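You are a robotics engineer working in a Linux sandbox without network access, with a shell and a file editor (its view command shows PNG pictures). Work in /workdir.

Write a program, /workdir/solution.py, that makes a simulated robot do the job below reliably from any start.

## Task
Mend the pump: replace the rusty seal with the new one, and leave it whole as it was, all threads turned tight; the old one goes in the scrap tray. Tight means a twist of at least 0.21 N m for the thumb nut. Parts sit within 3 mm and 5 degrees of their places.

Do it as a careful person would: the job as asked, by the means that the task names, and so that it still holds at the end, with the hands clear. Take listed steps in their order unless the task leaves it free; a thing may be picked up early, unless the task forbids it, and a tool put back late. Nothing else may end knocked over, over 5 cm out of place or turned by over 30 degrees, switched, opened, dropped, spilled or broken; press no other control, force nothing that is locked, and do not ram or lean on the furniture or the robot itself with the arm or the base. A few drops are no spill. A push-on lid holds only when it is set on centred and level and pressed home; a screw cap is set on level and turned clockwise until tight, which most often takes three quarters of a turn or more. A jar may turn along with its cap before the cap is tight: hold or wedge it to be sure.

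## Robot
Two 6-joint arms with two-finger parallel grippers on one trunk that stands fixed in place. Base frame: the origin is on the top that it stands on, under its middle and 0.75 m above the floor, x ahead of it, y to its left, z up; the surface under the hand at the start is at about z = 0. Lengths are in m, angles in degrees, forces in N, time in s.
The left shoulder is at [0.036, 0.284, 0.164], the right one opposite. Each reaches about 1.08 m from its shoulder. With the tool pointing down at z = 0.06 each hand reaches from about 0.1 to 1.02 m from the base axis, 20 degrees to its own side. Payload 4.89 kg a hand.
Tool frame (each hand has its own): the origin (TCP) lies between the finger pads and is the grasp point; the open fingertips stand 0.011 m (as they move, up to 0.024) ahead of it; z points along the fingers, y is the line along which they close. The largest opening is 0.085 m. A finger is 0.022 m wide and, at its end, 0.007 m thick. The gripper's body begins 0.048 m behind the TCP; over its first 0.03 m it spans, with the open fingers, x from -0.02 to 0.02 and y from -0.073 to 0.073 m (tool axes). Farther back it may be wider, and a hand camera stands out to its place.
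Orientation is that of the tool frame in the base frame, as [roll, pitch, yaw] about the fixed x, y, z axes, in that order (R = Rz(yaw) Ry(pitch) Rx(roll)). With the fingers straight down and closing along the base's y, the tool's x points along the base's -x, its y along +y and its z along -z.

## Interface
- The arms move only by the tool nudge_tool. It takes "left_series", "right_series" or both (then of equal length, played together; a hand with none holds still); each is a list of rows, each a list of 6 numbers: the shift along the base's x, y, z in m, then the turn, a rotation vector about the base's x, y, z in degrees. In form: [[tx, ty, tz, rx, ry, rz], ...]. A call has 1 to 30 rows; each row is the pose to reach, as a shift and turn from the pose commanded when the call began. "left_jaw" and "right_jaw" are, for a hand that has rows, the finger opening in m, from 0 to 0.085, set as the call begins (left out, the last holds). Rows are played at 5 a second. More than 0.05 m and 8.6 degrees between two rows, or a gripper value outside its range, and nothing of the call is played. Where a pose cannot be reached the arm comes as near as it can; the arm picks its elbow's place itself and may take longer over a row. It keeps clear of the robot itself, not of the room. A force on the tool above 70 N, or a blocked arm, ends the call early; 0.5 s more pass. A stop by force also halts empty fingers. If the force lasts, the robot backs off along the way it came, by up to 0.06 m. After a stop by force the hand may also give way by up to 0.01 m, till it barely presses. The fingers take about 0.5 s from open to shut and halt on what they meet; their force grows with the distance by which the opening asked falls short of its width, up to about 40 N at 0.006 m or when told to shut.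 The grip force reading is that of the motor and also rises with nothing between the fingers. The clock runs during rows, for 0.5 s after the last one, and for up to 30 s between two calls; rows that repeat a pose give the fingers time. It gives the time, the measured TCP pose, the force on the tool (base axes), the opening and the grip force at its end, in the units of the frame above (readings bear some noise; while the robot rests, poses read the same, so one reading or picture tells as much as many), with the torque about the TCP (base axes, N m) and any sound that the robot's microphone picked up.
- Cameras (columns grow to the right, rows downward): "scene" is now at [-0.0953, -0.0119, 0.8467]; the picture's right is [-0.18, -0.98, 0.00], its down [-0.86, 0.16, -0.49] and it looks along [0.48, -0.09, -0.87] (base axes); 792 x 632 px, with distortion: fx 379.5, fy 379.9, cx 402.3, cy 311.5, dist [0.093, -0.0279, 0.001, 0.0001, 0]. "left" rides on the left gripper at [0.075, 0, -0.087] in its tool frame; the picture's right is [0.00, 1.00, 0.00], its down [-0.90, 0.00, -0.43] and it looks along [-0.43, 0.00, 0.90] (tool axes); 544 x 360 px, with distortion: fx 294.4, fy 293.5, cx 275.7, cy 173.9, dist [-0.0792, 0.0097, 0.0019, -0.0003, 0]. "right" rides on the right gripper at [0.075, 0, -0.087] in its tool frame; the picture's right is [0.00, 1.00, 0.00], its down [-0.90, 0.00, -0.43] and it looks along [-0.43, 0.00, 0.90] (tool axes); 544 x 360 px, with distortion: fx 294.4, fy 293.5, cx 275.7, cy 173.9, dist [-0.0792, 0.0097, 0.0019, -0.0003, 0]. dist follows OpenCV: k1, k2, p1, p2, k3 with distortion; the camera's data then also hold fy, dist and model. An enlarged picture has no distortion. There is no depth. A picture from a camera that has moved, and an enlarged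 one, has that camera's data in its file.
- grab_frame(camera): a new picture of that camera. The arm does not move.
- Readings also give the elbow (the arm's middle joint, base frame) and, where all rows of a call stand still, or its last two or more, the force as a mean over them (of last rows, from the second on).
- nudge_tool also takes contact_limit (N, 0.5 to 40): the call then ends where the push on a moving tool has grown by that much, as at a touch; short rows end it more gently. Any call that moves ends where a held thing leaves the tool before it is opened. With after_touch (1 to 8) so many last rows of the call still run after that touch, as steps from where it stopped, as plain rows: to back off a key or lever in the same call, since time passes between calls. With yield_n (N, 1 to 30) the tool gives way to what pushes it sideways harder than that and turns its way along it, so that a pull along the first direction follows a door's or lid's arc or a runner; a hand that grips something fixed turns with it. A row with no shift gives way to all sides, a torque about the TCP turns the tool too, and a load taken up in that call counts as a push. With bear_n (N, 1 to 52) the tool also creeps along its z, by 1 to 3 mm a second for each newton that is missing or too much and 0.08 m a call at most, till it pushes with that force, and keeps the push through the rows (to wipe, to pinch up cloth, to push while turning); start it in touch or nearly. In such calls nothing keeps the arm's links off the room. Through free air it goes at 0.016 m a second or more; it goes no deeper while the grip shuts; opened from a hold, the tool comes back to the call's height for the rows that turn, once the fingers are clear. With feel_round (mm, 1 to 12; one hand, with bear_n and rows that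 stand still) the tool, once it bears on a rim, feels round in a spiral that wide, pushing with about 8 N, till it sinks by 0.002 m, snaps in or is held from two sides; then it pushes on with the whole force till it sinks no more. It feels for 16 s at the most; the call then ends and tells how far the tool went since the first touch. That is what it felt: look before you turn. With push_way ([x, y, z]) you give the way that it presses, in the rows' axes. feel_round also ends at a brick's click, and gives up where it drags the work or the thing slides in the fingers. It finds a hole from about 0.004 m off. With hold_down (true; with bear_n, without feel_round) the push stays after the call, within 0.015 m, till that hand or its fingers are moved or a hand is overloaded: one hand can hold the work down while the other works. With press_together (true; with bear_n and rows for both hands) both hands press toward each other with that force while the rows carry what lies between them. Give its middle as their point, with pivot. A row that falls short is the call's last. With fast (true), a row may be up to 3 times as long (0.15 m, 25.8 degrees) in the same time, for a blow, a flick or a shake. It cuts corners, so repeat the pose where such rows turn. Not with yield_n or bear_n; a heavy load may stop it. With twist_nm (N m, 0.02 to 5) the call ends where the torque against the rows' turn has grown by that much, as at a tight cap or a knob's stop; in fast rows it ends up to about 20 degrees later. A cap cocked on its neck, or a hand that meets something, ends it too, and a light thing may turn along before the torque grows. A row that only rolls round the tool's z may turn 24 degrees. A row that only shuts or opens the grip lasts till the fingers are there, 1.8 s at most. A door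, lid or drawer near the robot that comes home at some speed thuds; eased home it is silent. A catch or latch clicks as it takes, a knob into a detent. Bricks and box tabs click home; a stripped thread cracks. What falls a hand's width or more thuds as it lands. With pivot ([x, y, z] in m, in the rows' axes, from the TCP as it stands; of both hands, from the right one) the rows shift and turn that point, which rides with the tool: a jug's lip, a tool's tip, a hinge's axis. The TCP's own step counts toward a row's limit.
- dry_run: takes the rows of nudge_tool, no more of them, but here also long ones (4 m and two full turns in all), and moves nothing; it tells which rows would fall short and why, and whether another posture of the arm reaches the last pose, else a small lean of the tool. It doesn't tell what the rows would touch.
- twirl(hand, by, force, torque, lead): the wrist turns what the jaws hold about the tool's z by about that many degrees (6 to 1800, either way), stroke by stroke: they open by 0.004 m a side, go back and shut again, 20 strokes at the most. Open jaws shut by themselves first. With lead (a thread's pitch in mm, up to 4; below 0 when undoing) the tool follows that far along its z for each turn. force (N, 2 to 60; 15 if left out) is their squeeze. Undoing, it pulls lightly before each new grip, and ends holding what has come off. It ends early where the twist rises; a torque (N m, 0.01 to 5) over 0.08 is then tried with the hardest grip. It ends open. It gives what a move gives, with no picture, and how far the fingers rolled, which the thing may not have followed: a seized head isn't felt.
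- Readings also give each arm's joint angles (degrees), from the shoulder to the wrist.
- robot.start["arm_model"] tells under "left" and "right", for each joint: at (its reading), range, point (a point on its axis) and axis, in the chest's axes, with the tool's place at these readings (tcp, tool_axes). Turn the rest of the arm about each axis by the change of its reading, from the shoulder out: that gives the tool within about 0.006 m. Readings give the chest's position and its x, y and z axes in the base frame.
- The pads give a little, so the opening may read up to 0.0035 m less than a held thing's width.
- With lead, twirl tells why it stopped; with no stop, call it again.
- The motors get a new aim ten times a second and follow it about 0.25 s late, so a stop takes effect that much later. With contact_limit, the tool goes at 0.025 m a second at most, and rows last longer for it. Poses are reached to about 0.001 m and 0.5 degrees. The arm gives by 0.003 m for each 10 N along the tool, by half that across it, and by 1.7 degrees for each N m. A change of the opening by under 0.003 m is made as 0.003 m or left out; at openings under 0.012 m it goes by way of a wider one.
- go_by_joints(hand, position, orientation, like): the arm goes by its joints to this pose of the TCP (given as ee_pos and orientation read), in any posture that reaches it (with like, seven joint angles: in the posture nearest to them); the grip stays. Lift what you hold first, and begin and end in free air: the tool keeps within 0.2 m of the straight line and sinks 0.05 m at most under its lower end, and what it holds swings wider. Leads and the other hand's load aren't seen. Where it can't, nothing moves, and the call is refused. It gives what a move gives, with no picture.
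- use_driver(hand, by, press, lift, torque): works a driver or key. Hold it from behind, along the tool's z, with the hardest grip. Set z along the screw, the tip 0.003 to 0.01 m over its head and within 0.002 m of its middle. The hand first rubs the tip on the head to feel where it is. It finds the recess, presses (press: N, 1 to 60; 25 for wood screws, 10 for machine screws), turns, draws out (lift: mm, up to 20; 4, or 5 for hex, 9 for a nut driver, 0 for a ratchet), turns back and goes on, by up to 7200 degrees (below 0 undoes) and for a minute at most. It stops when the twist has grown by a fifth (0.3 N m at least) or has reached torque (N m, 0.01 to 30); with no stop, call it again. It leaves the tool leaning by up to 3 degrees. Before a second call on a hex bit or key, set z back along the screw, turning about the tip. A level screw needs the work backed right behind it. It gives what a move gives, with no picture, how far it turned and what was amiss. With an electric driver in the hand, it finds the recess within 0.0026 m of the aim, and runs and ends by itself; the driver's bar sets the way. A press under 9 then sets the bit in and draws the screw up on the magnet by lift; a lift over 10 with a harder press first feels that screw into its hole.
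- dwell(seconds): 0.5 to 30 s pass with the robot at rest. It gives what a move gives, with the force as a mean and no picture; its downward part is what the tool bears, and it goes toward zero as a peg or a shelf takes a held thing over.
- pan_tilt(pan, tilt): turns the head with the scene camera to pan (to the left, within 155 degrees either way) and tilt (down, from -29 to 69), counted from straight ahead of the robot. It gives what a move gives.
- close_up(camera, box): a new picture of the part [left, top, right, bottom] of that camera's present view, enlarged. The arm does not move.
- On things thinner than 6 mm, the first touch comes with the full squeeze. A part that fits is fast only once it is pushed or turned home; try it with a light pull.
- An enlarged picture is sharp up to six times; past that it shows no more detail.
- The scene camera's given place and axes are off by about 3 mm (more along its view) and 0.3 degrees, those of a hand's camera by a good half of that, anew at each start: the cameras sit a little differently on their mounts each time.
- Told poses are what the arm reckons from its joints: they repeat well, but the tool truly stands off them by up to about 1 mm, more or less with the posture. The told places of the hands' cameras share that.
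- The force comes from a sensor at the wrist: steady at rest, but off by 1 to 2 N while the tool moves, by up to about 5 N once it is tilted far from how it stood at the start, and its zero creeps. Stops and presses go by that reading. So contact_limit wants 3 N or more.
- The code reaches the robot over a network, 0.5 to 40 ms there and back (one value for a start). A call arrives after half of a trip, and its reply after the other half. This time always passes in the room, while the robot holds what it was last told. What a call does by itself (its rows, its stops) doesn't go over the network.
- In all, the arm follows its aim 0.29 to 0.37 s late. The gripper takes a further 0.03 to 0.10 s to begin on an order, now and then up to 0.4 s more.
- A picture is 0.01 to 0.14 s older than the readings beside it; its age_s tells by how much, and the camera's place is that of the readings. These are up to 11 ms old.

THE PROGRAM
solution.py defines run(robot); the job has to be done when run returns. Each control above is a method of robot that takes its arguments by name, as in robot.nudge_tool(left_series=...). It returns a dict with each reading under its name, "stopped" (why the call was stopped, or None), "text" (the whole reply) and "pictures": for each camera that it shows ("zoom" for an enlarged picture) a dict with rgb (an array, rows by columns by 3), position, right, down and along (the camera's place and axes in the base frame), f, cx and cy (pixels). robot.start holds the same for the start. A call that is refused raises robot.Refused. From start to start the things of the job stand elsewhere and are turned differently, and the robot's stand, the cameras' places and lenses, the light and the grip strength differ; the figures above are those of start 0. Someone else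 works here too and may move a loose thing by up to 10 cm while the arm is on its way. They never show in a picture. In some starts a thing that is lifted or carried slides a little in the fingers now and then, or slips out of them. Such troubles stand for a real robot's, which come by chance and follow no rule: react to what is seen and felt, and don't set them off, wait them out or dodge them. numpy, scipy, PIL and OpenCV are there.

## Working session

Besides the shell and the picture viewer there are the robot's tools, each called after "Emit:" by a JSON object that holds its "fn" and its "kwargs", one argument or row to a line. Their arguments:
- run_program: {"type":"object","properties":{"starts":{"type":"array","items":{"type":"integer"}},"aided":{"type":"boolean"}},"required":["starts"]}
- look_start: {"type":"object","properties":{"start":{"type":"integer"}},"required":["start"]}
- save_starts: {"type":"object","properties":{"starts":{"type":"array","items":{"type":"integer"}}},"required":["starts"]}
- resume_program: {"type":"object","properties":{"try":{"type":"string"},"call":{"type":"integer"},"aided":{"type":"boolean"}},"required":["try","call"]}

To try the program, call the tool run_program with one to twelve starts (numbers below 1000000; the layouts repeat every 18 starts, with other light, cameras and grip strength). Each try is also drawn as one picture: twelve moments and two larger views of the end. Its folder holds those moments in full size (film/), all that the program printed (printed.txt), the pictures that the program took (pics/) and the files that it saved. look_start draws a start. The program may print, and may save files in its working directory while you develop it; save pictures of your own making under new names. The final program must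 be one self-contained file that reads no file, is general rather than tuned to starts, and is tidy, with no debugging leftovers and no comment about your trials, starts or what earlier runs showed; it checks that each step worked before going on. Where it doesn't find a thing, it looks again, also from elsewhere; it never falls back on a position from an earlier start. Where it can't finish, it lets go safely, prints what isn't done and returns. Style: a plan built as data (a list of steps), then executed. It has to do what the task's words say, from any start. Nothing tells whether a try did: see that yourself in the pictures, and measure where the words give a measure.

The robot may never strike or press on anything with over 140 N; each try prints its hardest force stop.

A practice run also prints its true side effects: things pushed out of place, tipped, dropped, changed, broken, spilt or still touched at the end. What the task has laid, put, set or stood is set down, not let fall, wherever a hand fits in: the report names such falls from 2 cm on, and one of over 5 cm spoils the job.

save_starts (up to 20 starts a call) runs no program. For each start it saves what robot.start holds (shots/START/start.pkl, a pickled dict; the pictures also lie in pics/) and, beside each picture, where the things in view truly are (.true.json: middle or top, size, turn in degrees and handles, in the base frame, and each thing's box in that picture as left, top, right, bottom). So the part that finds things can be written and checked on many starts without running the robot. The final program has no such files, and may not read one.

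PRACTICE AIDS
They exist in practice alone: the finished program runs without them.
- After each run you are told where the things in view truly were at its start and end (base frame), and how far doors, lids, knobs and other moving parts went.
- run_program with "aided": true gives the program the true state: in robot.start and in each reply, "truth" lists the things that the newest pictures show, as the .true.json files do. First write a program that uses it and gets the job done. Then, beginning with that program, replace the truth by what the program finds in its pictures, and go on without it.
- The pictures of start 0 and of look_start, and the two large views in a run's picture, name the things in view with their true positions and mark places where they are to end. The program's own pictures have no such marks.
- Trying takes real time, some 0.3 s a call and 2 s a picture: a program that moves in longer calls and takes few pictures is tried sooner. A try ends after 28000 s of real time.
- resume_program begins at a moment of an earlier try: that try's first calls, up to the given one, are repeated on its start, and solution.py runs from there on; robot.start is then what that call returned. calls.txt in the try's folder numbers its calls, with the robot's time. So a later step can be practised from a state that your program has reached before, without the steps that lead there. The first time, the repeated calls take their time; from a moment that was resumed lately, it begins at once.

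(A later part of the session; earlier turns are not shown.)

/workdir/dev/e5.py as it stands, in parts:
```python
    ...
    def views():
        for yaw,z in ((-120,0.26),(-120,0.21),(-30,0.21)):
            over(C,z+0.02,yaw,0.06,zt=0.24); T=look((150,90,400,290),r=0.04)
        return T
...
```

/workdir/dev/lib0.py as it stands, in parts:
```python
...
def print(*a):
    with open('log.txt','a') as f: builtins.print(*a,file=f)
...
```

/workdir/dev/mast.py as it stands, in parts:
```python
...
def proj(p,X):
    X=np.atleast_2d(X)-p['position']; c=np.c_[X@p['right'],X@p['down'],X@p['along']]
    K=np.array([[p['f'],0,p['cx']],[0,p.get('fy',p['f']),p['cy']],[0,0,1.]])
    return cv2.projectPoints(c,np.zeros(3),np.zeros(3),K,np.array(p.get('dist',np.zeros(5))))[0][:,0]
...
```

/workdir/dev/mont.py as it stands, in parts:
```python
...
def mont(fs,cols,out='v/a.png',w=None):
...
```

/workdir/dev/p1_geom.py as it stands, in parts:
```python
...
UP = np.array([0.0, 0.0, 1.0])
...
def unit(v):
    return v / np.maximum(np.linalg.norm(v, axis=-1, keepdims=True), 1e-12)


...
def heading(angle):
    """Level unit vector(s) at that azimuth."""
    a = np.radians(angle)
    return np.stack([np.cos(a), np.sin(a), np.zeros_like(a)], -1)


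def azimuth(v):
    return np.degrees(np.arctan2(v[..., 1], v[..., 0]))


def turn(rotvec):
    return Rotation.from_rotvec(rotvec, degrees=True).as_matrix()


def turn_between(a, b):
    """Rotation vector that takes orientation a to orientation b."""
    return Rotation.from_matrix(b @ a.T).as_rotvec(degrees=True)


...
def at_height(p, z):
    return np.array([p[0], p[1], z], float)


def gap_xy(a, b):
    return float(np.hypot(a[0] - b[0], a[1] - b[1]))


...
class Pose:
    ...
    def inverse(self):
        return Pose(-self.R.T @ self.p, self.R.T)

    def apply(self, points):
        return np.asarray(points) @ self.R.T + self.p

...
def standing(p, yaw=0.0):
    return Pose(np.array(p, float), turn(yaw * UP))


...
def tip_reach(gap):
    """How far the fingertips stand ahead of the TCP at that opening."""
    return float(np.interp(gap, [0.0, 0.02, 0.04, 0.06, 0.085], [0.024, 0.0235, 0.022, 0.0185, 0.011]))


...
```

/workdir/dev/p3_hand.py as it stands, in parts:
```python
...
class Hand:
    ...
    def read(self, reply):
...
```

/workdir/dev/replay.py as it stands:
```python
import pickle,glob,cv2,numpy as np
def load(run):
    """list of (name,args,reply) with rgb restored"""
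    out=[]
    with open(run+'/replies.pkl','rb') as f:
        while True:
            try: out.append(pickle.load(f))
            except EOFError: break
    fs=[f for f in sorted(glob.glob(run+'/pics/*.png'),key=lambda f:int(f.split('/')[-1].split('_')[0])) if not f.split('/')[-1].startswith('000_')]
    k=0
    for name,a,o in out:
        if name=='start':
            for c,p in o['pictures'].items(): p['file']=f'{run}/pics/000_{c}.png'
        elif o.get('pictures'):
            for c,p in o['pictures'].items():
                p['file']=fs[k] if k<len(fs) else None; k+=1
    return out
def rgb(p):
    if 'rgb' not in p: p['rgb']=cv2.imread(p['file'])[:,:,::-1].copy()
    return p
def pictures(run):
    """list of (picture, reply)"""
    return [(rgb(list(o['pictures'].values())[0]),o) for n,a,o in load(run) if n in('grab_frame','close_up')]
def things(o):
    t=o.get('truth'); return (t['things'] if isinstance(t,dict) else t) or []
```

```bash
cd /workdir
for s in 42 60; do grep -n -B7 -A14 -m1 MOVED runs/010_start$s/log.txt | grep -v settle| cut -c1-150; echo; done; grep -h "'right_jaw': 0.0}" runs/010*/log.txt runs/009*/log.txt | awk '{print $13,$21,$27,$28, ($0~/STOP/?"STOP":"")}' | tr -d '[],' | awk '$1<0.03 && $3>0.01' | sort | awk '{printf "%s | ", $0}' | cut -c1-3500
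```

```text
30-  #18 t=25(2s) r nudge n=2 {} | p [0.1639, 0.046, 0.2401] o [179.8, 0.0, -179.9] F [0.0, 0.3, 0.1] T [-0.04, 0.0, 0.01] gap 0.0851 0.1 q6 60.9
32-  #19 t=26(2s) r nudge n=2 {} | p [0.1639, 0.046, 0.2402] o [179.8, 0.0, -179.9] F [0.1, 0.5, 0.2] T [-0.08, 0.01, 0.0] gap 0.0851 0.0 q6 60.9
33-  #20 t=28(3s) r nudge n=5 {'right_jaw': 0.045} | p [0.2649, -0.0602, 0.2697] o [179.7, 0.0, -160.0] F [0.2, -0.1, 0.1] T [-0.01, 0.03, 0.0] gap 0.
34-  #21 t=30(5s) r nudge n=6 {} | p [0.2648, -0.0599, 0.0862] o [180.0, 0.1, -160.1] F [0.0, 0.5, 0.2] T [-0.09, 0.0, 0.0] gap 0.0452 0.1 q6 21.6
35-  #22 picture 2 grab_frame {'camera': 'right'}
36-    seal [0.313, -0.098, 0.006] 146.0 0 in hand [-32.2 -52.2  80.3]
37:MOVED seal [0.313, -0.098, 0.006]
38-  #23 t=32(4s) r nudge n=5 {} | p [0.2651, -0.0603, 0.2701] o [180.0, 0.1, -160.1] F [0.4, 0.0, -0.4] T [-0.02, 0.05, -0.01] gap 0.0452 0.0 q6 21.6
39-  #24 t=33(3s) r nudge n=3 {'right_jaw': 0.045} | p [0.3129, -0.0977, 0.2702] o [179.8, 0.0, 180.0] F [-0.5, 0.1, 0.1] T [-0.02, -0.07, 0.01] gap 0
40-  #25 t=35(4s) r nudge n=6 {} | p [0.3133, -0.0985, 0.0859] o [179.8, 0.0, -179.9] F [0.5, 0.3, 0.5] T [-0.05, 0.06, 0.01] gap 0.0452 0.0 q6 32.5
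41-  #26 picture 3 grab_frame {'camera': 'right'}
42-    seal [0.334, -0.115, 0.006] 146.0 0 in hand [-20.7 -16.8  79.8]
43-MOVED seal [0.334, -0.115, 0.006]
44-  #27 t=37(3s) r nudge n=5 {} | p [0.3133, -0.0979, 0.2699] o [179.8, 0.1, -179.9] F [0.4, 0.1, -0.3] T [-0.02, 0.05, 0.0] gap 0.0452 0.0 q6 32.6
45-  #28 t=39(4s) r nudge n=7 {} | p [0.3129, -0.0995, 0.032] o [-179.4, 0.3, 179.9] F [-4.5, -4.7, 19.2] T [-0.62, -0.07, -0.15] gap 0.0467 5.3 q6 33
46-  #29 t=40(3s) r nudge n=1 {'right_jaw': 0.0} | p [0.3129, -0.1012, 0.0345] o [-178.7, 0.5, 179.5] F [0.1, -0.2, 0.1] T [0.01, 0.01, 0.0] gap 0.009
47-LIFT 0
48-  #30 t=42(4s) r nudge n=6 {} | p [0.3129, -0.099, 0.2711] o [-179.8, 0.3, 179.9] F [0.4, -0.1, 0.1] T [0.0, 0.05, 0.0] gap 0.0091 0.0 q6 32.9
49-  #31 t=44(4s) r nudge n=6 {} | p [0.1947, 0.0997, 0.2712] o [-179.6, 0.1, -179.7] F [0.4, -0.6, -0.3] T [0.08, 0.06, 0.01] gap 0.0091 0.1 q6 60.8
50-  #32 t=46(5s) r nudge n=8 {} | p [0.4448, -0.051, 0.2709] o [-179.9, -0.1, 179.8] F [0.3, -0.3, -0.1] T [0.03, 0.03, 0.01] gap 0.0091 0.0 q6 29.5
51-  #33 t=48(4s) r nudge n=7 {} | p [0.4446, -0.051, 0.0461] o [-179.8, 0.0, 179.8] F [0.3, -0.1, 0.2] T [0.01, 0.05, 0.01] gap 0.0091 0.1 q6 29.5

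68-  #48 picture 7 close_up {'camera': 'right', 'box': [170, 40, 380, 240]}
69-    seal [0.395, -0.12, 0.006] 121.0 0 in hand [-0.5  0.2 70.7]
70-  #49 t=68(3s) r nudge n=5 {} | p [0.3949, -0.1202, 0.2701] o [179.9, -0.2, 179.8] F [0.3, -0.4, -0.5] T [0.05, 0.04, -0.01] gap 0.0452 0.1 q6 24.6
71-  #50 t=69(2s) r nudge n=1 {'right_jaw': 0.045} | p [0.3949, -0.1202, 0.2701] o [-180.0, 0.2, 179.8] F [0.4, 0.1, 0.2] T [0.0, 0.05, 0.0] gap 0.045
72-  #51 t=71(4s) r nudge n=6 {} | p [0.3945, -0.1198, 0.0857] o [-180.0, 0.2, 179.8] F [0.4, -0.2, -0.3] T [0.04, 0.06, 0.0] gap 0.0452 0.0 q6 24.8
73-  #52 picture 8 grab_frame {'camera': 'right'}
74-    seal [0.332, -0.125, 0.006] 117.0 0 in hand [62.8 -5.4 79.5]
75:MOVED seal [0.332, -0.125, 0.006]
76-  #53 t=73(3s) r nudge n=5 {} | p [0.3947, -0.1202, 0.27] o [-180.0, 0.3, 179.8] F [1.0, 0.0, 0.1] T [-0.01, 0.13, -0.01] gap 0.0452 0.1 q6 24.8
77-  #54 t=74(2s) r nudge n=2 {'right_jaw': 0.045} | p [0.3317, -0.1253, 0.2696] o [180.0, 0.4, 179.8] F [1.4, 0.0, 0.4] T [0.02, 0.2, 0.01] gap 0.045
78-  #55 t=76(4s) r nudge n=6 {} | p [0.3322, -0.125, 0.0862] o [-180.0, 0.2, 179.8] F [0.2, 0.1, 0.2] T [-0.01, 0.02, 0.01] gap 0.0452 0.0 q6 28.1
79-  #56 picture 9 grab_frame {'camera': 'right'}
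80-    seal [0.309, -0.127, 0.006] 115.0 0 in hand [23.5 -2.1 80.1]
81-MOVED seal [0.309, -0.127, 0.006]
82-  #57 t=78(4s) r nudge n=5 {} | p [0.3318, -0.1253, 0.2703] o [-180.0, 0.3, 179.8] F [0.7, 0.2, -0.4] T [-0.04, 0.09, -0.01] gap 0.0452 0.1 q6 28.1
83-  #58 t=80(5s) r nudge n=7 {} | p [0.3318, -0.1254, 0.0261] o [-179.9, 0.2, 179.8] F [0.4, -0.1, 0.0] T [0.02, 0.04, 0.0] gap 0.0452 0.0 q6 28.1
84-  #59 t=81(2s) r nudge n=1 {'right_jaw': 0.0} | p [0.3317, -0.1254, 0.0261] o [-180.0, 0.2, 179.8] F [0.4, -0.1, -0.3] T [0.02, 0.03, 0.01] gap 0.0
85-LIFT 2
86-  #60 t=83(6s) r nudge n=7 {} | p [0.3314, -0.1256, 0.2703] o [-180.0, 0.3, 179.8] F [0.9, -0.4, -0.1] T [0.06, 0.12, 0.0] gap 0.0 34.0 q6 28.1
87-  #61 t=85(5s) r nudge n=7 {} | p [0.1945, 0.1002, 0.2694] o [-179.7, 0.1, 179.9] F [0.7, -0.1, -0.1] T [0.01, 0.09, -0.01] gap 0.0 33.7 q6 61.3
88-  #62 t=88(5s) r nudge n=9 {} | p [0.4749, -0.12, 0.2701] o [179.7, 0.3, -179.9] F [0.7, -0.2, 0.4] T [0.01, 0.09, 0.0] gap 0.0 33.9 q6 20.6
89-  #63 t=90(5s) r nudge n=7 {} | p [0.4748, -0.1203, 0.0449] o [179.9, 0.2, -179.9] F [1.1, 0.4, -0.3] T [-0.05, 0.16, 0.01] gap 0.0 33.4 q6 20.6
```

```bash
cd /workdir; cat > dev/p2_vision.py <<'E'


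# ---------------------------------------------------------------- pictures

class View:
    """A picture of a hand's camera, with the place of the camera and of the fingers."""

    def __init__(self, picture, tool, gap, mount):
        self.image = cv2.GaussianBlur(np.asarray(picture["rgb"], np.float32), (0, 0), 0.9)
        self.focal = np.array([picture["f"], picture.get("fy", picture["f"])], float)
        self.middle = np.array([picture["cx"], picture["cy"]], float)
        self.dist = np.array(picture.get("dist", np.zeros(5)), float)
        axes = Rotation.from_matrix(np.array([picture[k] for k in ("right", "down", "along")], float).T)
        self.camera = Pose(np.array(picture["position"], float), axes.as_matrix()) * mount
        self.tool, self.gap = tool, gap

    def project(self, P):
        Q = (P - self.camera.p) @ self.camera.R
        x, y = np.moveaxis(np.clip(Q[..., :2] / np.maximum(Q[..., 2:], 1e-6), -1.6, 1.6), -1, 0)
        (k1, k2, p1, p2, k3), r2 = self.dist, x * x + y * y
        scale = 1 + r2 * (k1 + r2 * (k2 + r2 * k3))
        bent = np.stack([x * scale + 2 * p1 * x * y + p2 * (r2 + 2 * x * x),
                         y * scale + 2 * p2 * x * y + p1 * (r2 + 2 * y * y)], -1)
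        return bent * self.focal + self.middle

    def sample(self, image, P):
        """The image's values where the points, in rows and columns, show in the picture."""
        u, v = np.moveaxis(self.project(P).astype(np.float32), -1, 0)
        return cv2.remap(image, u, v, cv2.INTER_LINEAR, borderMode=cv2.BORDER_REPLICATE)

    def pixel_size(self, p):
        return float(np.linalg.norm(p - self.camera.p) / self.focal[0])

    def shows(self, P):
        """Which points lie within the picture and not behind a finger."""
        uv = self.project(P)
        seen = ((uv > 2) & (uv < np.array(self.image.shape[1::-1]) - 3)).all(-1)
        seen &= (P - self.camera.p) @ self.camera.R[:, 2] > 0.02
        local = self.tool.inverse()
        eye, Q = local.apply(self.camera.p), local.apply(P)
        for back in (0.0, 0.005, 0.011, 0.018, 0.026, 0.034, 0.042, 0.05, 0.06, 0.07):
            t = (tip_reach(self.gap) - back - eye[2]) / np.maximum(Q[..., 2] - eye[2], 1e-6)
            x, y = np.abs(eye[0] + t * (Q[..., 0] - eye[0])), np.abs(eye[1] + t * (Q[..., 1] - eye[1]))
            half_width, inner, outer = ((0.012, self.gap / 2, self.gap / 2 + 0.009 + 0.45 * back) if back < 0.04
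                                        else (0.022, self.gap / 2 * (0.09 - back) / 0.05, 0.085))
            seen &= ~((t < 1) & (x < half_width) & (y > inner) & (y < outer))
        return seen


# ---------------------------------------------------------------- round things and their edges
# A shape is an array of upright rings, one a row: x, y, outer radius, bore radius, bottom, top.

def rings_mm(*rows):
    return np.array(rows, float).reshape(-1, 6) / 1000


def behind(shape, P, eye, skin=0.0004):
    """Which points the shape hides from the eye; all in the shape's own frame."""
    x, y, radius, bore, low, high = shape.T
    way = eye - P
    rise = np.where(np.abs(way[:, 2:]) < 1e-9, 1e-9, way[:, 2:])
    t0, t1 = np.sort(np.clip([(low + skin - P[:, 2:]) / rise, (high - skin - P[:, 2:]) / rise], 0, 1), 0)
    px, py, wx, wy = P[:, :1] - x, P[:, 1:2] - y, way[:, :1], way[:, 1:2]
    nearest = np.clip(-(px * wx + py * wy) / (wx * wx + wy * wy + 1e-12), t0, t1)
    r0, r1, r_least = (np.hypot(px + t * wx, py + t * wy) for t in (t0, t1, nearest))
    return ((t1 > t0) & (r_least < radius - skin) & (np.maximum(r0, r1) > np.where(bore > 0, bore + skin, 0))).any(1)


def outline(shape, eye, spacing=0.0022):
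    """Points on the shape's edges as seen from the eye, and the edges' directions there."""
    points, directions = [], []
    for x, y, radius, bore, low, high in shape:
        centre = np.array([x, y, 0.0])
        for r in (radius, bore)[:1 + (bore > 0)]:
            out = heading(np.linspace(0, 360, int(2 * np.pi * r / spacing) + 8, endpoint=False))
            points += [centre + r * out + z * UP for z in (low, high)]
            directions += [np.cross(UP, out)] * 2
        if gap_xy(eye, centre) > radius:
            flank = azimuth(eye - centre) + np.degrees(np.arccos(radius / gap_xy(eye, centre))) * np.array([-1, 1])
            for z in np.arange(low + spacing / 2, high, spacing):
                points.append(centre + radius * heading(flank) + z * UP)
                directions.append(np.array([UP, UP]))
    return np.concatenate(points), np.concatenate(directions)


def in_sight(view, P, bodies):
    """Which points show in the view, clear of the bodies, given as (shape, pose)."""
    seen = view.shows(P)
    for shape, pose in bodies:
        local = pose.inverse()
        seen[seen] = ~behind(shape, local.apply(P[seen]), local.apply(view.camera.p))
    return seen


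def visible_edges(view, shape, pose, others=()):
    """The edge points that show in the view, and at each the direction across the edge."""
    points, directions = outline(shape, pose.inverse().apply(view.camera.p))
    P = pose.apply(points)
    across = np.cross(unit(P - view.camera.p), directions @ pose.R.T)
    seen = in_sight(view, P, [(shape, pose), *others]) & (np.linalg.norm(across, axis=1) > 0.25)
    return P[seen], unit(across[seen])


def contrast(a, b):
    """How unlike two colours are; a change of hue counts for more than one of brightness."""
    d = a - b
    grey = d.mean(-1)
    return np.sqrt(grey ** 2 + 2.5 * ((d - grey[..., None]) ** 2).sum(-1))


def edge_offsets(view, P, across, reach):
    """How far from each point the picture has its edge, and how distinct that is, from 0 to 1."""
    pixel = view.pixel_size(P.mean(0))
    step = max(pixel / 2, reach / 12)
    s = np.arange(-int(max(reach, 1.5 * pixel) / step) - 3, int(max(reach, 1.5 * pixel) / step) + 4) * step
    colours = view.sample(view.image, P[:, None] + s[:, None] * across[:, None])
    slope = contrast(colours[:, 4:], colours[:, :-4]) / (colours.mean((1, 2))[:, None] + 25)
    s, rows = s[2:-2], np.arange(len(P))
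    inner = slope[:, 1:-1]
    peaks = np.where((inner >= slope[:, :-2]) & (inner > slope[:, 2:]), inner, 0)
    best = np.argmax(np.sqrt(peaks) / (1 + (s[1:-1] / s[-1]) ** 2), 1)
    before, at, after = (slope[rows, best + k] for k in range(3))
    offset = s[best + 1] + step * np.clip(0.5 * (before - after) / np.minimum(before - 2 * at + after, -1e-9), -1, 1)
    return offset, np.clip((peaks[rows, best] - 0.025) / 0.06, 0, 1)


@dataclass
class Fit:
    """Where a shape's edges agree best with the pictures, and how many of them do."""
    pose: Pose
    matched: float
    count: int
    mount: Pose = None

    @property
    def share(self):
        return self.matched / max(self.count, 30)


def fit_edges(views, shape, pose, slack, others=(), axes=np.eye(3), reaches=(2, 1.2, 0.7, 0.5, 0.4), mount_slack=(0, 0)):
    """Move the shape till its edges lie on those in the views.

    slack is how far it may be expected to be off, as a shift (m) and a turn (degrees) along and about
    the axes. With mount_slack (m, degrees) the camera's seat on the hand is corrected as well.
    """
    sigma = np.r_[slack[:3], np.radians(slack[3:]), [mount_slack[0]] * 3, [np.radians(mount_slack[1])] * 3]
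    total, mount, lift = np.zeros(12), Pose(np.zeros(3)), shape[:, 4:].mean() * UP
    for reach in np.array(reaches) / 1000:
        pivot, rows, offsets, weights, matched, count = pose.apply(lift), [], [], [], 0.0, 0
        for view in views:
            P, N = visible_edges(view, shape, pose, others)
            if len(P) < 5:
                continue
            offset, distinct = edge_offsets(view, P, N, reach)
            tolerance = max(reach / 2, 0.7 * view.pixel_size(pivot))
            eye = view.camera
            rows.append(np.hstack([N @ axes, np.cross(P - pivot, N) @ axes, -N @ eye.R, -np.cross(P - eye.p, N) @ eye.R]))
            offsets.append(offset)
            weights.append(distinct / tolerance ** 2)
            matched += float((distinct * np.exp(-0.5 * (offset / (1.5 * tolerance)) ** 2)).sum())
            count += len(P)
        if not rows:
            break
        J, offset, weight = np.vstack(rows) * sigma, np.concatenate(offsets), np.concatenate(weights)
        step = np.zeros(12)
        for _ in range(4):
            w = 0.3 * weight / (1 + weight * (offset - J @ step) ** 2)
            step = np.linalg.solve(J.T @ (J * w[:, None]) + np.eye(12), J.T @ (w * offset) - total)
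        total += step
        shift, spin, eye_shift, eye_spin = (step * sigma).reshape(4, 3)
        rotation = turn(np.degrees(axes @ spin))
        pose = Pose(pivot + axes @ shift + rotation @ (pose.p - pivot), rotation @ pose.R)
        if any(mount_slack):
            change = Pose(eye_shift, turn(np.degrees(eye_spin)))
            mount = mount * change
            for view in views:
                view.camera = view.camera * change
    return Fit(pose, matched, count, mount)


def edge_scores(views, shape, pose, shifts, blur, others=()):
    """For each shift of the shape, how well its edges agree with the views, to within the blur."""
    scores = np.zeros(len(shifts))
    for view in views:
        P, N = visible_edges(view, shape, pose, others)
        if len(P):
            image = cv2.GaussianBlur(view.image, (0, 0), max(0.5 * blur / view.pixel_size(pose.p), 0.3))
            a, b = (view.sample(image, shifts[:, None] + P + side * 0.7 * blur * N) for side in (-1, 1))
            scores += np.tanh(contrast(a, b) / (0.3 * (a + b).mean(-1) / 2 + 8)).sum(1)
    return scores


def grid(radius, step, first=np.array([1.0, 0, 0]), second=np.array([0, 1.0, 0])):
    """Points of a square grid that lie within the radius."""
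    s = np.arange(-int(radius / step), int(radius / step) + 1) * step
    points = (s[:, None, None] * first + s[None, :, None] * second).reshape(-1, 3)
    return points[np.linalg.norm(points, axis=1) <= radius]
E
cat > dev/vis.py <<'E'
import sys; sys.path.insert(0,'/workdir/dev')
from replay import *; from mont import mont
import json
exec(open('/workdir/dev/p1_geom.py').read()); exec(open('/workdir/dev/p2_vision.py').read())
NOM=Pose(np.array([0.075,0,-0.087]),np.array([[0,1,0],[-0.9022,0,-0.4313],[-0.4313,0,0.9022]]).T)
I=Pose(np.zeros(3))
def mkview(p,gap=0.085,mount=I):
    v=View(p,None,gap,I); v.tool=v.camera*NOM.inverse(); v.camera=v.camera*mount; v.raw=p['rgb']; return v
def views_of(run,mount=I):
    out=[]; gap=0.085
    for n,a,o in load(run):
        if 'right_finger_gap' in o: gap=o['right_finger_gap']
        if n in('grab_frame','close_up'):
            p=list(o['pictures'].values())[0]
            if p['file'] is None: break
            v=mkview(rgb(p),gap,mount); v.things=things(o); out.append(v)
    return out
def file_view(f,gap,mount=I):
    p=json.load(open(f[:-4]+'.json')); p['file']=f; return mkview(rgb(p),gap,mount)
def overlay(v,bodies,scale=2,others=(),mask=False):
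    im=cv2.resize(v.raw[:,:,::-1],None,fx=scale,fy=scale,interpolation=cv2.INTER_CUBIC)
    if mask:
        uu,vv=np.meshgrid(np.arange(0,544,4.),np.arange(0,360,4.)); d=np.stack([(uu-v.middle[0])/v.focal[0],(vv-v.middle[1])/v.focal[1],np.ones_like(uu)],-1)
        P=v.camera.apply(d.reshape(-1,3)*0.3)
        for u in v.project(P[~v.shows(P)]): cv2.circle(im,tuple(((u+0.5)*scale).astype(int).tolist()),1,(255,0,255),-1)
    for shape,pose in bodies:
        P,N=visible_edges(v,shape,pose,others)
        for u in v.project(P): cv2.circle(im,tuple((((u+0.5)*scale-0.5)*16).astype(int).tolist()),16,(0,255,0),-1,cv2.LINE_AA,4)
    return im
def three(*row,yaw=0.):
    return [(*(62*heading(a+yaw)[:2]),*row) for a in (0.,120.,240.)]
E
python3 - <<'E'
exec(open('dev/vis.py').read())
V=views_of('runs/009_start22')
S=rings_mm((0,0,53,0,154,161),(0,0,25,0,161,176),(0,0,16,11,176,198),*three(14,4.4,167,177),*three(4,0,170,179))
pose=standing([0.195,0.1,0])
f=fit_edges(V[4:10],S,pose,(0.003,0.003,0,0,0,2),reaches=(3,2,1.2,0.7,0.5,0.4),mount_slack=(0.002,0.2))
print(f.pose.p,f.pose.yaw,f.share,f.mount.p*1000,turn_between(np.eye(3),f.mount.R))
mont([overlay(v,[(S,f.pose)],mask=(i==0)) for i,v in enumerate([V[4],V[5],V[8],V[10]])],2)
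E
```

```text
[1.95451176e-01 9.96534901e-02 5.55111512e-17] -0.0013235092849473555 0.6174943981603892 [-0.45091023  2.4614868  -2.69936829] [ 0.29031555 -0.05035684 -0.03086001]
```

View /workdir/v/a.png

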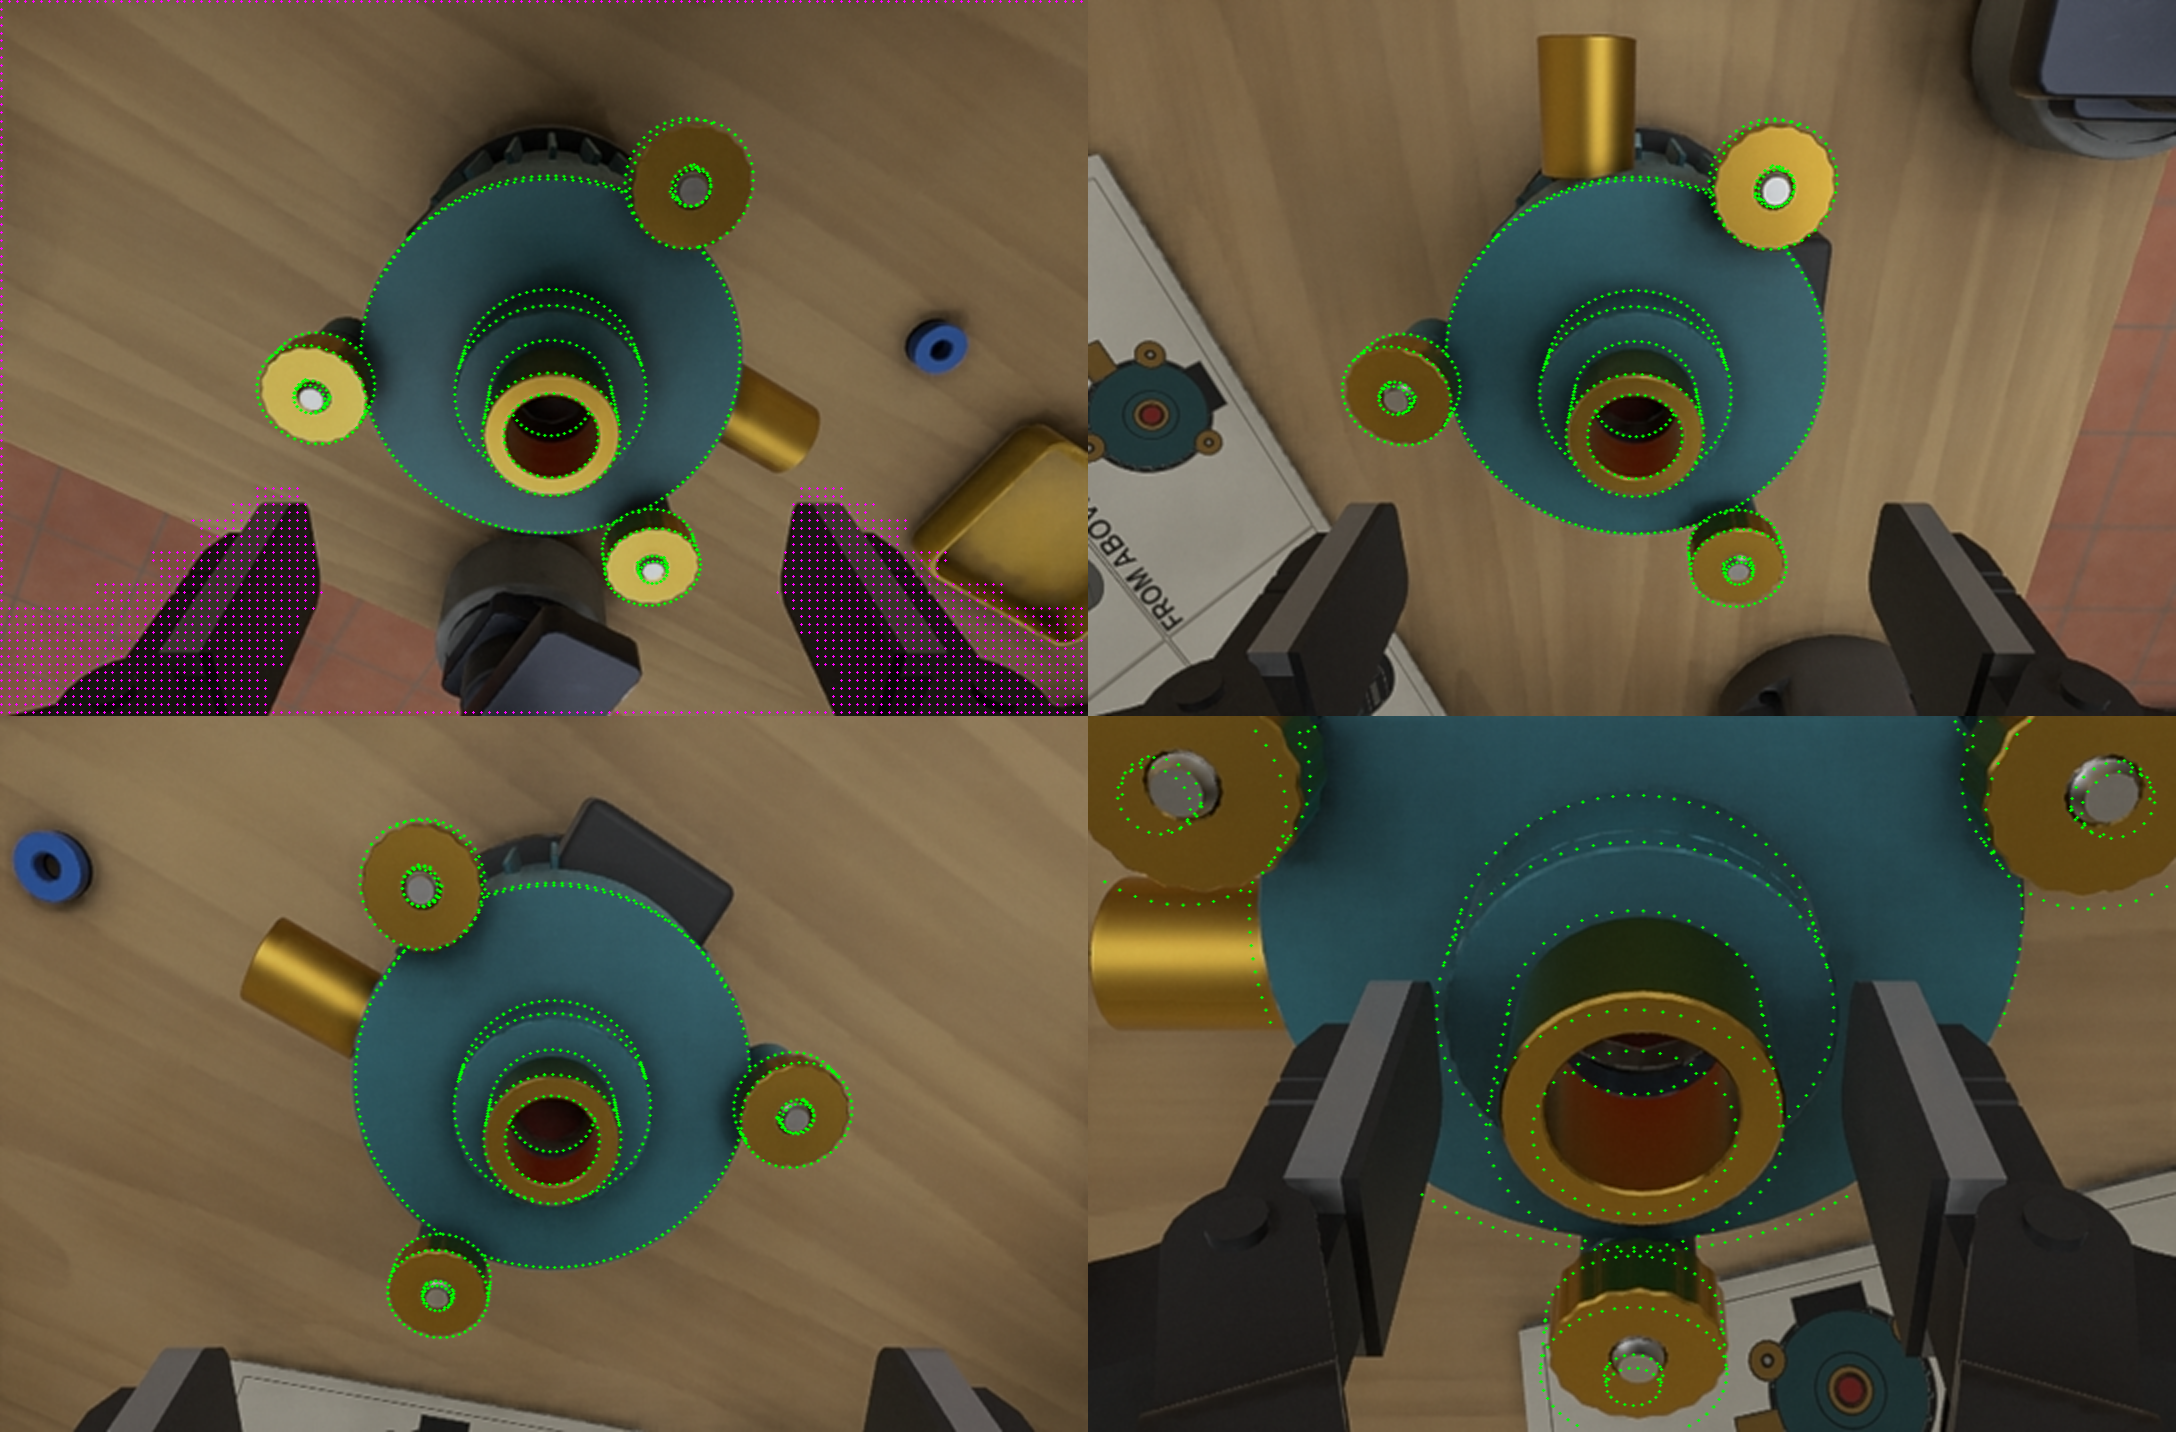

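```bash
cd /workdir; sed -i 's/for back in (0.0, 0.005, 0.011, 0.018, 0.026, 0.034, 0.042, 0.05, 0.06, 0.07):/for back in np.arange(0.0, 0.072, 0.004):/' dev/p2_vision.py
cat >> dev/vis.py <<'E'
def circle_fit(items,shape,k,which,top,reach=0.001,free=(1,1),others=()):
    """items: (view,pose); fit radius/height of one circle of ring(s) k; returns r,z (mm), mean distinctness"""
    ks=np.atleast_1d(k); r=shape[ks[0],2 if which=='o' else 3]; z=shape[ks[0],5 if top else 4]; r0,z0=r,z
    for it in range(3):
        A,b,w=[],[],[]
        for v,pose in items:
          for k in ks:
            out=heading(np.linspace(0,360,90,endpoint=False)); c=at_height(shape[k],0)
            seen=in_sight(v,pose.apply(c+r0*out+z0*UP),[(shape,pose),*others])
            P=pose.apply(c+r*out+z*UP)[seen]; o=out[seen]@pose.R.T
            if len(P)<3: continue
            N=unit(np.cross(unit(P-v.camera.p),np.cross(UP,o))); off,d=edge_offsets(v,P,N,reach)
            A.append(np.c_[(N*o).sum(1)*free[0],N[:,2]*free[1]]); b.append(off); w.append(d)
        if not A: return None
        A,b,w=np.vstack(A),np.concatenate(b),np.concatenate(w); x=np.zeros(2)
        for _ in range(6):
            ww=w/(1+((b-A@x)/0.0003)**2); x=np.linalg.solve(A.T@(A*ww[:,None])+0.05*np.eye(2),A.T@(ww*b))
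        r+=x[0]; z+=x[1]
    return round(r*1000,2),round(z*1000,2),round(float(w.mean()),2),round(float(np.median(np.abs(b-A@x)))*1000,2),len(b)
E
python3 - <<'E'
exec(open('dev/vis.py').read())
S=rings_mm((0,0,53,0,154,161),(0,0,25,0,161,176),(0,0,16,11,176,198),*three(13.8,4.4,167,177))
items=[]
for r in sorted(glob.glob('runs/009_*')):
    V=views_of(r)[:11]; c=[t for t in V[4].things if t['name']=='pump cover'][0]['centre']; c=np.round((np.array([c[0]-0.009,c[1],0]))*200)/200
    f=fit_edges(V[4:10],S,standing(c),(0.003,0.003,0,0,0,2),reaches=(4,3,2,1.2,0.7),mount_slack=(0.002,0.2))
    for v in V[:4]+V[10:]: v.camera=v.camera*f.mount
    g=fit_edges(V,S,f.pose,(0.003,0.003,0,0,0,2),reaches=(1.2,0.7,0.5,0.4),mount_slack=(0.002,0.2)); m=f.mount*g.mount
    per=np.array([(fit_edges([v],S,g.pose,(0.003,0.003,0,0,0,2),reaches=(0.7,0.5,0.4)).pose.p-g.pose.p)[:2]*1000 for v in V[4:]])
    print(r[-2:],((g.pose.p-c)[:2]*1000).round(2),round(g.pose.yaw,2),round(g.share,2),(m.p*1000).round(1),turn_between(np.eye(3),m.R).round(2),'per view',per.round(2).tolist())
    items+=[(v,g.pose) for v in V[4:]]
for name,k,w,t in (('plate top',0,'o',1),('plate bot',0,'o',0),('boss top',1,'o',1),('boss bot',1,'o',0),('inlet top',2,'o',1),('inlet bot',2,'o',0),('bore top',2,'i',1),('nut top',[3,4,5],'o',1),('nut bot',[3,4,5],'o',0),('nut bore',[3,4,5],'i',1)):
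    print(name,circle_fit(items,S,k,w,t))
E
```

```text
18 [0.29 0.07] 0.2 0.67 [0.1 0.8 2.7] [ 0.06  0.04 -0.04] per view [[-0.17, 0.15], [-0.01, -0.25], [-0.24, 0.07], [0.14, -0.0], [0.04, 0.02], [-0.07, 0.01], [0.19, 0.02]]
19 [0.36 0.48] -0.02 0.68 [-1.3  2.9 -1.1] [-0.08  0.2  -0.03] per view [[-0.14, -0.04], [0.09, -0.29], [-0.09, 0.05], [0.0, 0.01], [0.23, 0.03], [-0.09, 0.03], [0.05, 0.1]]
20 [ 0.36 -0.  ] 0.02 0.67 [ 0.3  1.1 -3.7] [ 0.1   0.06 -0.01] per view [[-0.01, 0.05], [-0.11, -0.03], [-0.21, -0.15], [0.27, -0.11], [0.18, 0.16], [0.0, 0.01], [-0.05, -0.01]]
21 [-0.28 -0.35] -0.08 0.67 [1.1 0.2 0.8] [-0.22  0.14  0.26] per view [[0.02, -0.01], [0.04, 0.04], [-0.32, 0.09], [0.18, 0.06], [0.03, -0.02], [-0.26, -0.06], [0.21, -0.06]]
22 [ 0.53 -0.34] 0.05 0.67 [-1.1  1.8 -3.8] [ 0.1   0.11 -0.1 ] per view [[-0.2, -0.05], [-0.04, -0.11], [-0.38, -0.04], [0.05, 0.19], [0.19, 0.03], [0.04, -0.03], [0.15, 0.08]]
23 [0.34 1.04] 0.08 0.66 [0.7 0.5 3.6] [-0.09  0.07 -0.05] per view [[0.06, -0.09], [0.06, 0.02], [-0.18, 0.04], [0.06, 0.11], [-0.09, 0.1], [-0.1, -0.07], [0.34, -0.08]]
25 [1.19 0.08] 0.26 0.67 [ 0.9  2.4 -4.5] [-0.06  0.22 -0.24] per view [[-0.03, -0.06], [-0.07, -0.03], [-0.25, -0.08], [0.17, 0.03], [0.11, 0.24], [-0.04, 0.15], [0.02, -0.04]]
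29 [ 0.24 -0.26] 0.05 0.66 [ 1.  -0.1 -2. ] [0.12 0.2  0.15] per view [[-0.25, 0.2], [0.09, -0.22], [-0.1, -0.1], [0.07, -0.12], [-0.3, -0.08], [-0.01, 0.15], [0.14, 0.21]]
30 [-0.08  0.17] -0.04 0.65 [ 1.7  0.2 -1.2] [-0.13  0.11  0.12] per view [[0.03, 0.03], [0.1, -0.34], [-0.08, 0.13], [0.1, -0.01], [-0.11, 0.27], [-0.2, 0.09], [0.22, -0.17]]
32 [ 0.49 -0.84] -0.15 0.64 [ 1.3  0.5 -0.8] [-0.22 -0.14  0.09] per view [[-0.4, 0.24], [0.15, -0.09], [-0.04, 0.08], [0.1, -0.18], [-0.04, -0.22], [0.1, -0.12], [0.08, 0.18]]
33 [ 0.4  -0.02] 0.11 0.66 [-0.2  0.5 -0.1] [-0.12  0.13  0.02] per view [[-0.19, -0.02], [-0.06, -0.3], [-0.21, 0.3], [0.06, -0.03], [0.08, -0.03], [-0.01, 0.21], [0.13, 0.02]]
34 [-0.28  0.11] -0.09 0.67 [-0.1  2.  -1.4] [-0.02  0.   -0.05] per view [[-0.12, 0.04], [0.16, -0.36], [0.12, -0.12], [0.1, 0.11], [-0.15, 0.02], [-0.16, -0.07], [0.14, 0.04]]
plate top (np.float64(53.78), np.float64(160.81), 0.97, 0.14, 6066)
plate bot (np.float64(53.8), np.float64(161.63), 0.96, 0.14, 1648)
boss top (np.float64(24.8), np.float64(179.54), 0.81, 0.24, 6280)
boss bot (np.float64(24.92), np.float64(161.2), 0.72, 0.28, 3412)
inlet top (np.float64(15.91), np.float64(197.91), 1.0, 0.13, 7560)
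inlet bot (np.float64(15.69), np.float64(180.08), 0.88, 0.16, 3811)
bore top (np.float64(10.93), np.float64(198.06), 1.0, 0.12, 7560)
nut top (np.float64(13.62), np.float64(176.63), 0.99, 0.18, 21469)
nut bot (np.float64(13.47), np.float64(166.1), 0.88, 0.25, 11091)
nut bore (np.float64(4.37), np.float64(176.9), 0.99, 0.18, 22680)
```

```bash
cd /workdir; cat > dev/m008.py <<'E'
exec(open('dev/vis.py').read())
D='runs/008_start4/pics/'
def fv(n,gap,m=I): return file_view(glob.glob(D+f'{n:03d}_*.png')[0],gap,m)
BODY=rings_mm((0,0,54,42.5,147,154),(0,0,54,38,125,147),(0,0,54,0,110,125),(0,0,5,0,125,162),*three(9,0,140,154),*three(4,0,154,179))
COVER=rings_mm((0,0,53.8,0,0,7),(0,0,24.9,11,7,25.7),(0,0,15.9,11,25.7,44),*three(9,5,0,7))
def up(S,z): S=S.copy(); S[:,4:]+=z; return S
pose=standing([0.195,0.1,0])
cal=[fv(n,0.06) for n in (143,146,149,172,175,178,202,205,208,231,234,237,259,263,266)]
f=fit_edges(cal,BODY[[0,4,5,6,7,8,9]],pose,(0.003,0.003,0,0,0,1),reaches=(4,3,2,1.2,0.7),mount_slack=(0.002,0.2)); M=f.mount; pose=f.pose
S=np.vstack([up(COVER,0.154),BODY[7:]])
vs=[fv(119,0.06,M),fv(122,0.05,M)]; g=fit_edges(vs,S,pose,(0.0002,0.0002,0,0,0,0.2),reaches=(2,1.2,0.7,0.5),mount_slack=(0.002,0.1))
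print(pose.p,pose.yaw,M.p*1000,g.mount.p*1000,g.share)
E
python3 - <<'E'
exec(open('dev/m008.py').read())
it=[(fv(n,0.06,M),pose) for n in (231,234,237,259,263,266)]
for name,k,w,t in (('rim',0,'o',1),('recess',0,'i',1),('recess bot',0,'i',0),('cavity',1,'i',1),('cav bot',1,'i',0),('lug',[4,5,6],'o',1),('lug bot',[4,5,6],'o',0),('stud',[7,8,9],'o',1)): print(name,circle_fit(it,BODY,k,w,t,0.002))
mont([overlay(fv(n,g,M),[(BODY,pose)]) for n,g in ((263,.06),(266,.06),(240,0.036),(131,0.032))],2)
E
```

```text
[0.19476073 0.09955904 0.        ] -0.26065701154414345 [ 1.34157721 -0.18181778 -1.04478951] [-0.34093528 -0.05022484  0.36999172] 0.6599664923298502
rim (np.float64(53.85), np.float64(154.39), 0.94, 0.15, 429)
recess (np.float64(42.1), np.float64(152.41), 1.0, 0.25, 519)
recess bot (np.float64(42.55), np.float64(145.92), 0.95, 0.34, 403)
cavity (np.float64(36.84), np.float64(146.84), 1.0, 0.14, 539)
cav bot (np.float64(36.86), np.float64(125.79), 0.83, 0.22, 353)
lug (np.float64(9.96), np.float64(154.1), 0.8, 0.21, 728)
lug bot (np.float64(9.95), np.float64(140.56), 1.0, 0.17, 199)
stud (np.float64(3.38), np.float64(178.76), 1.0, 0.33, 780)
```

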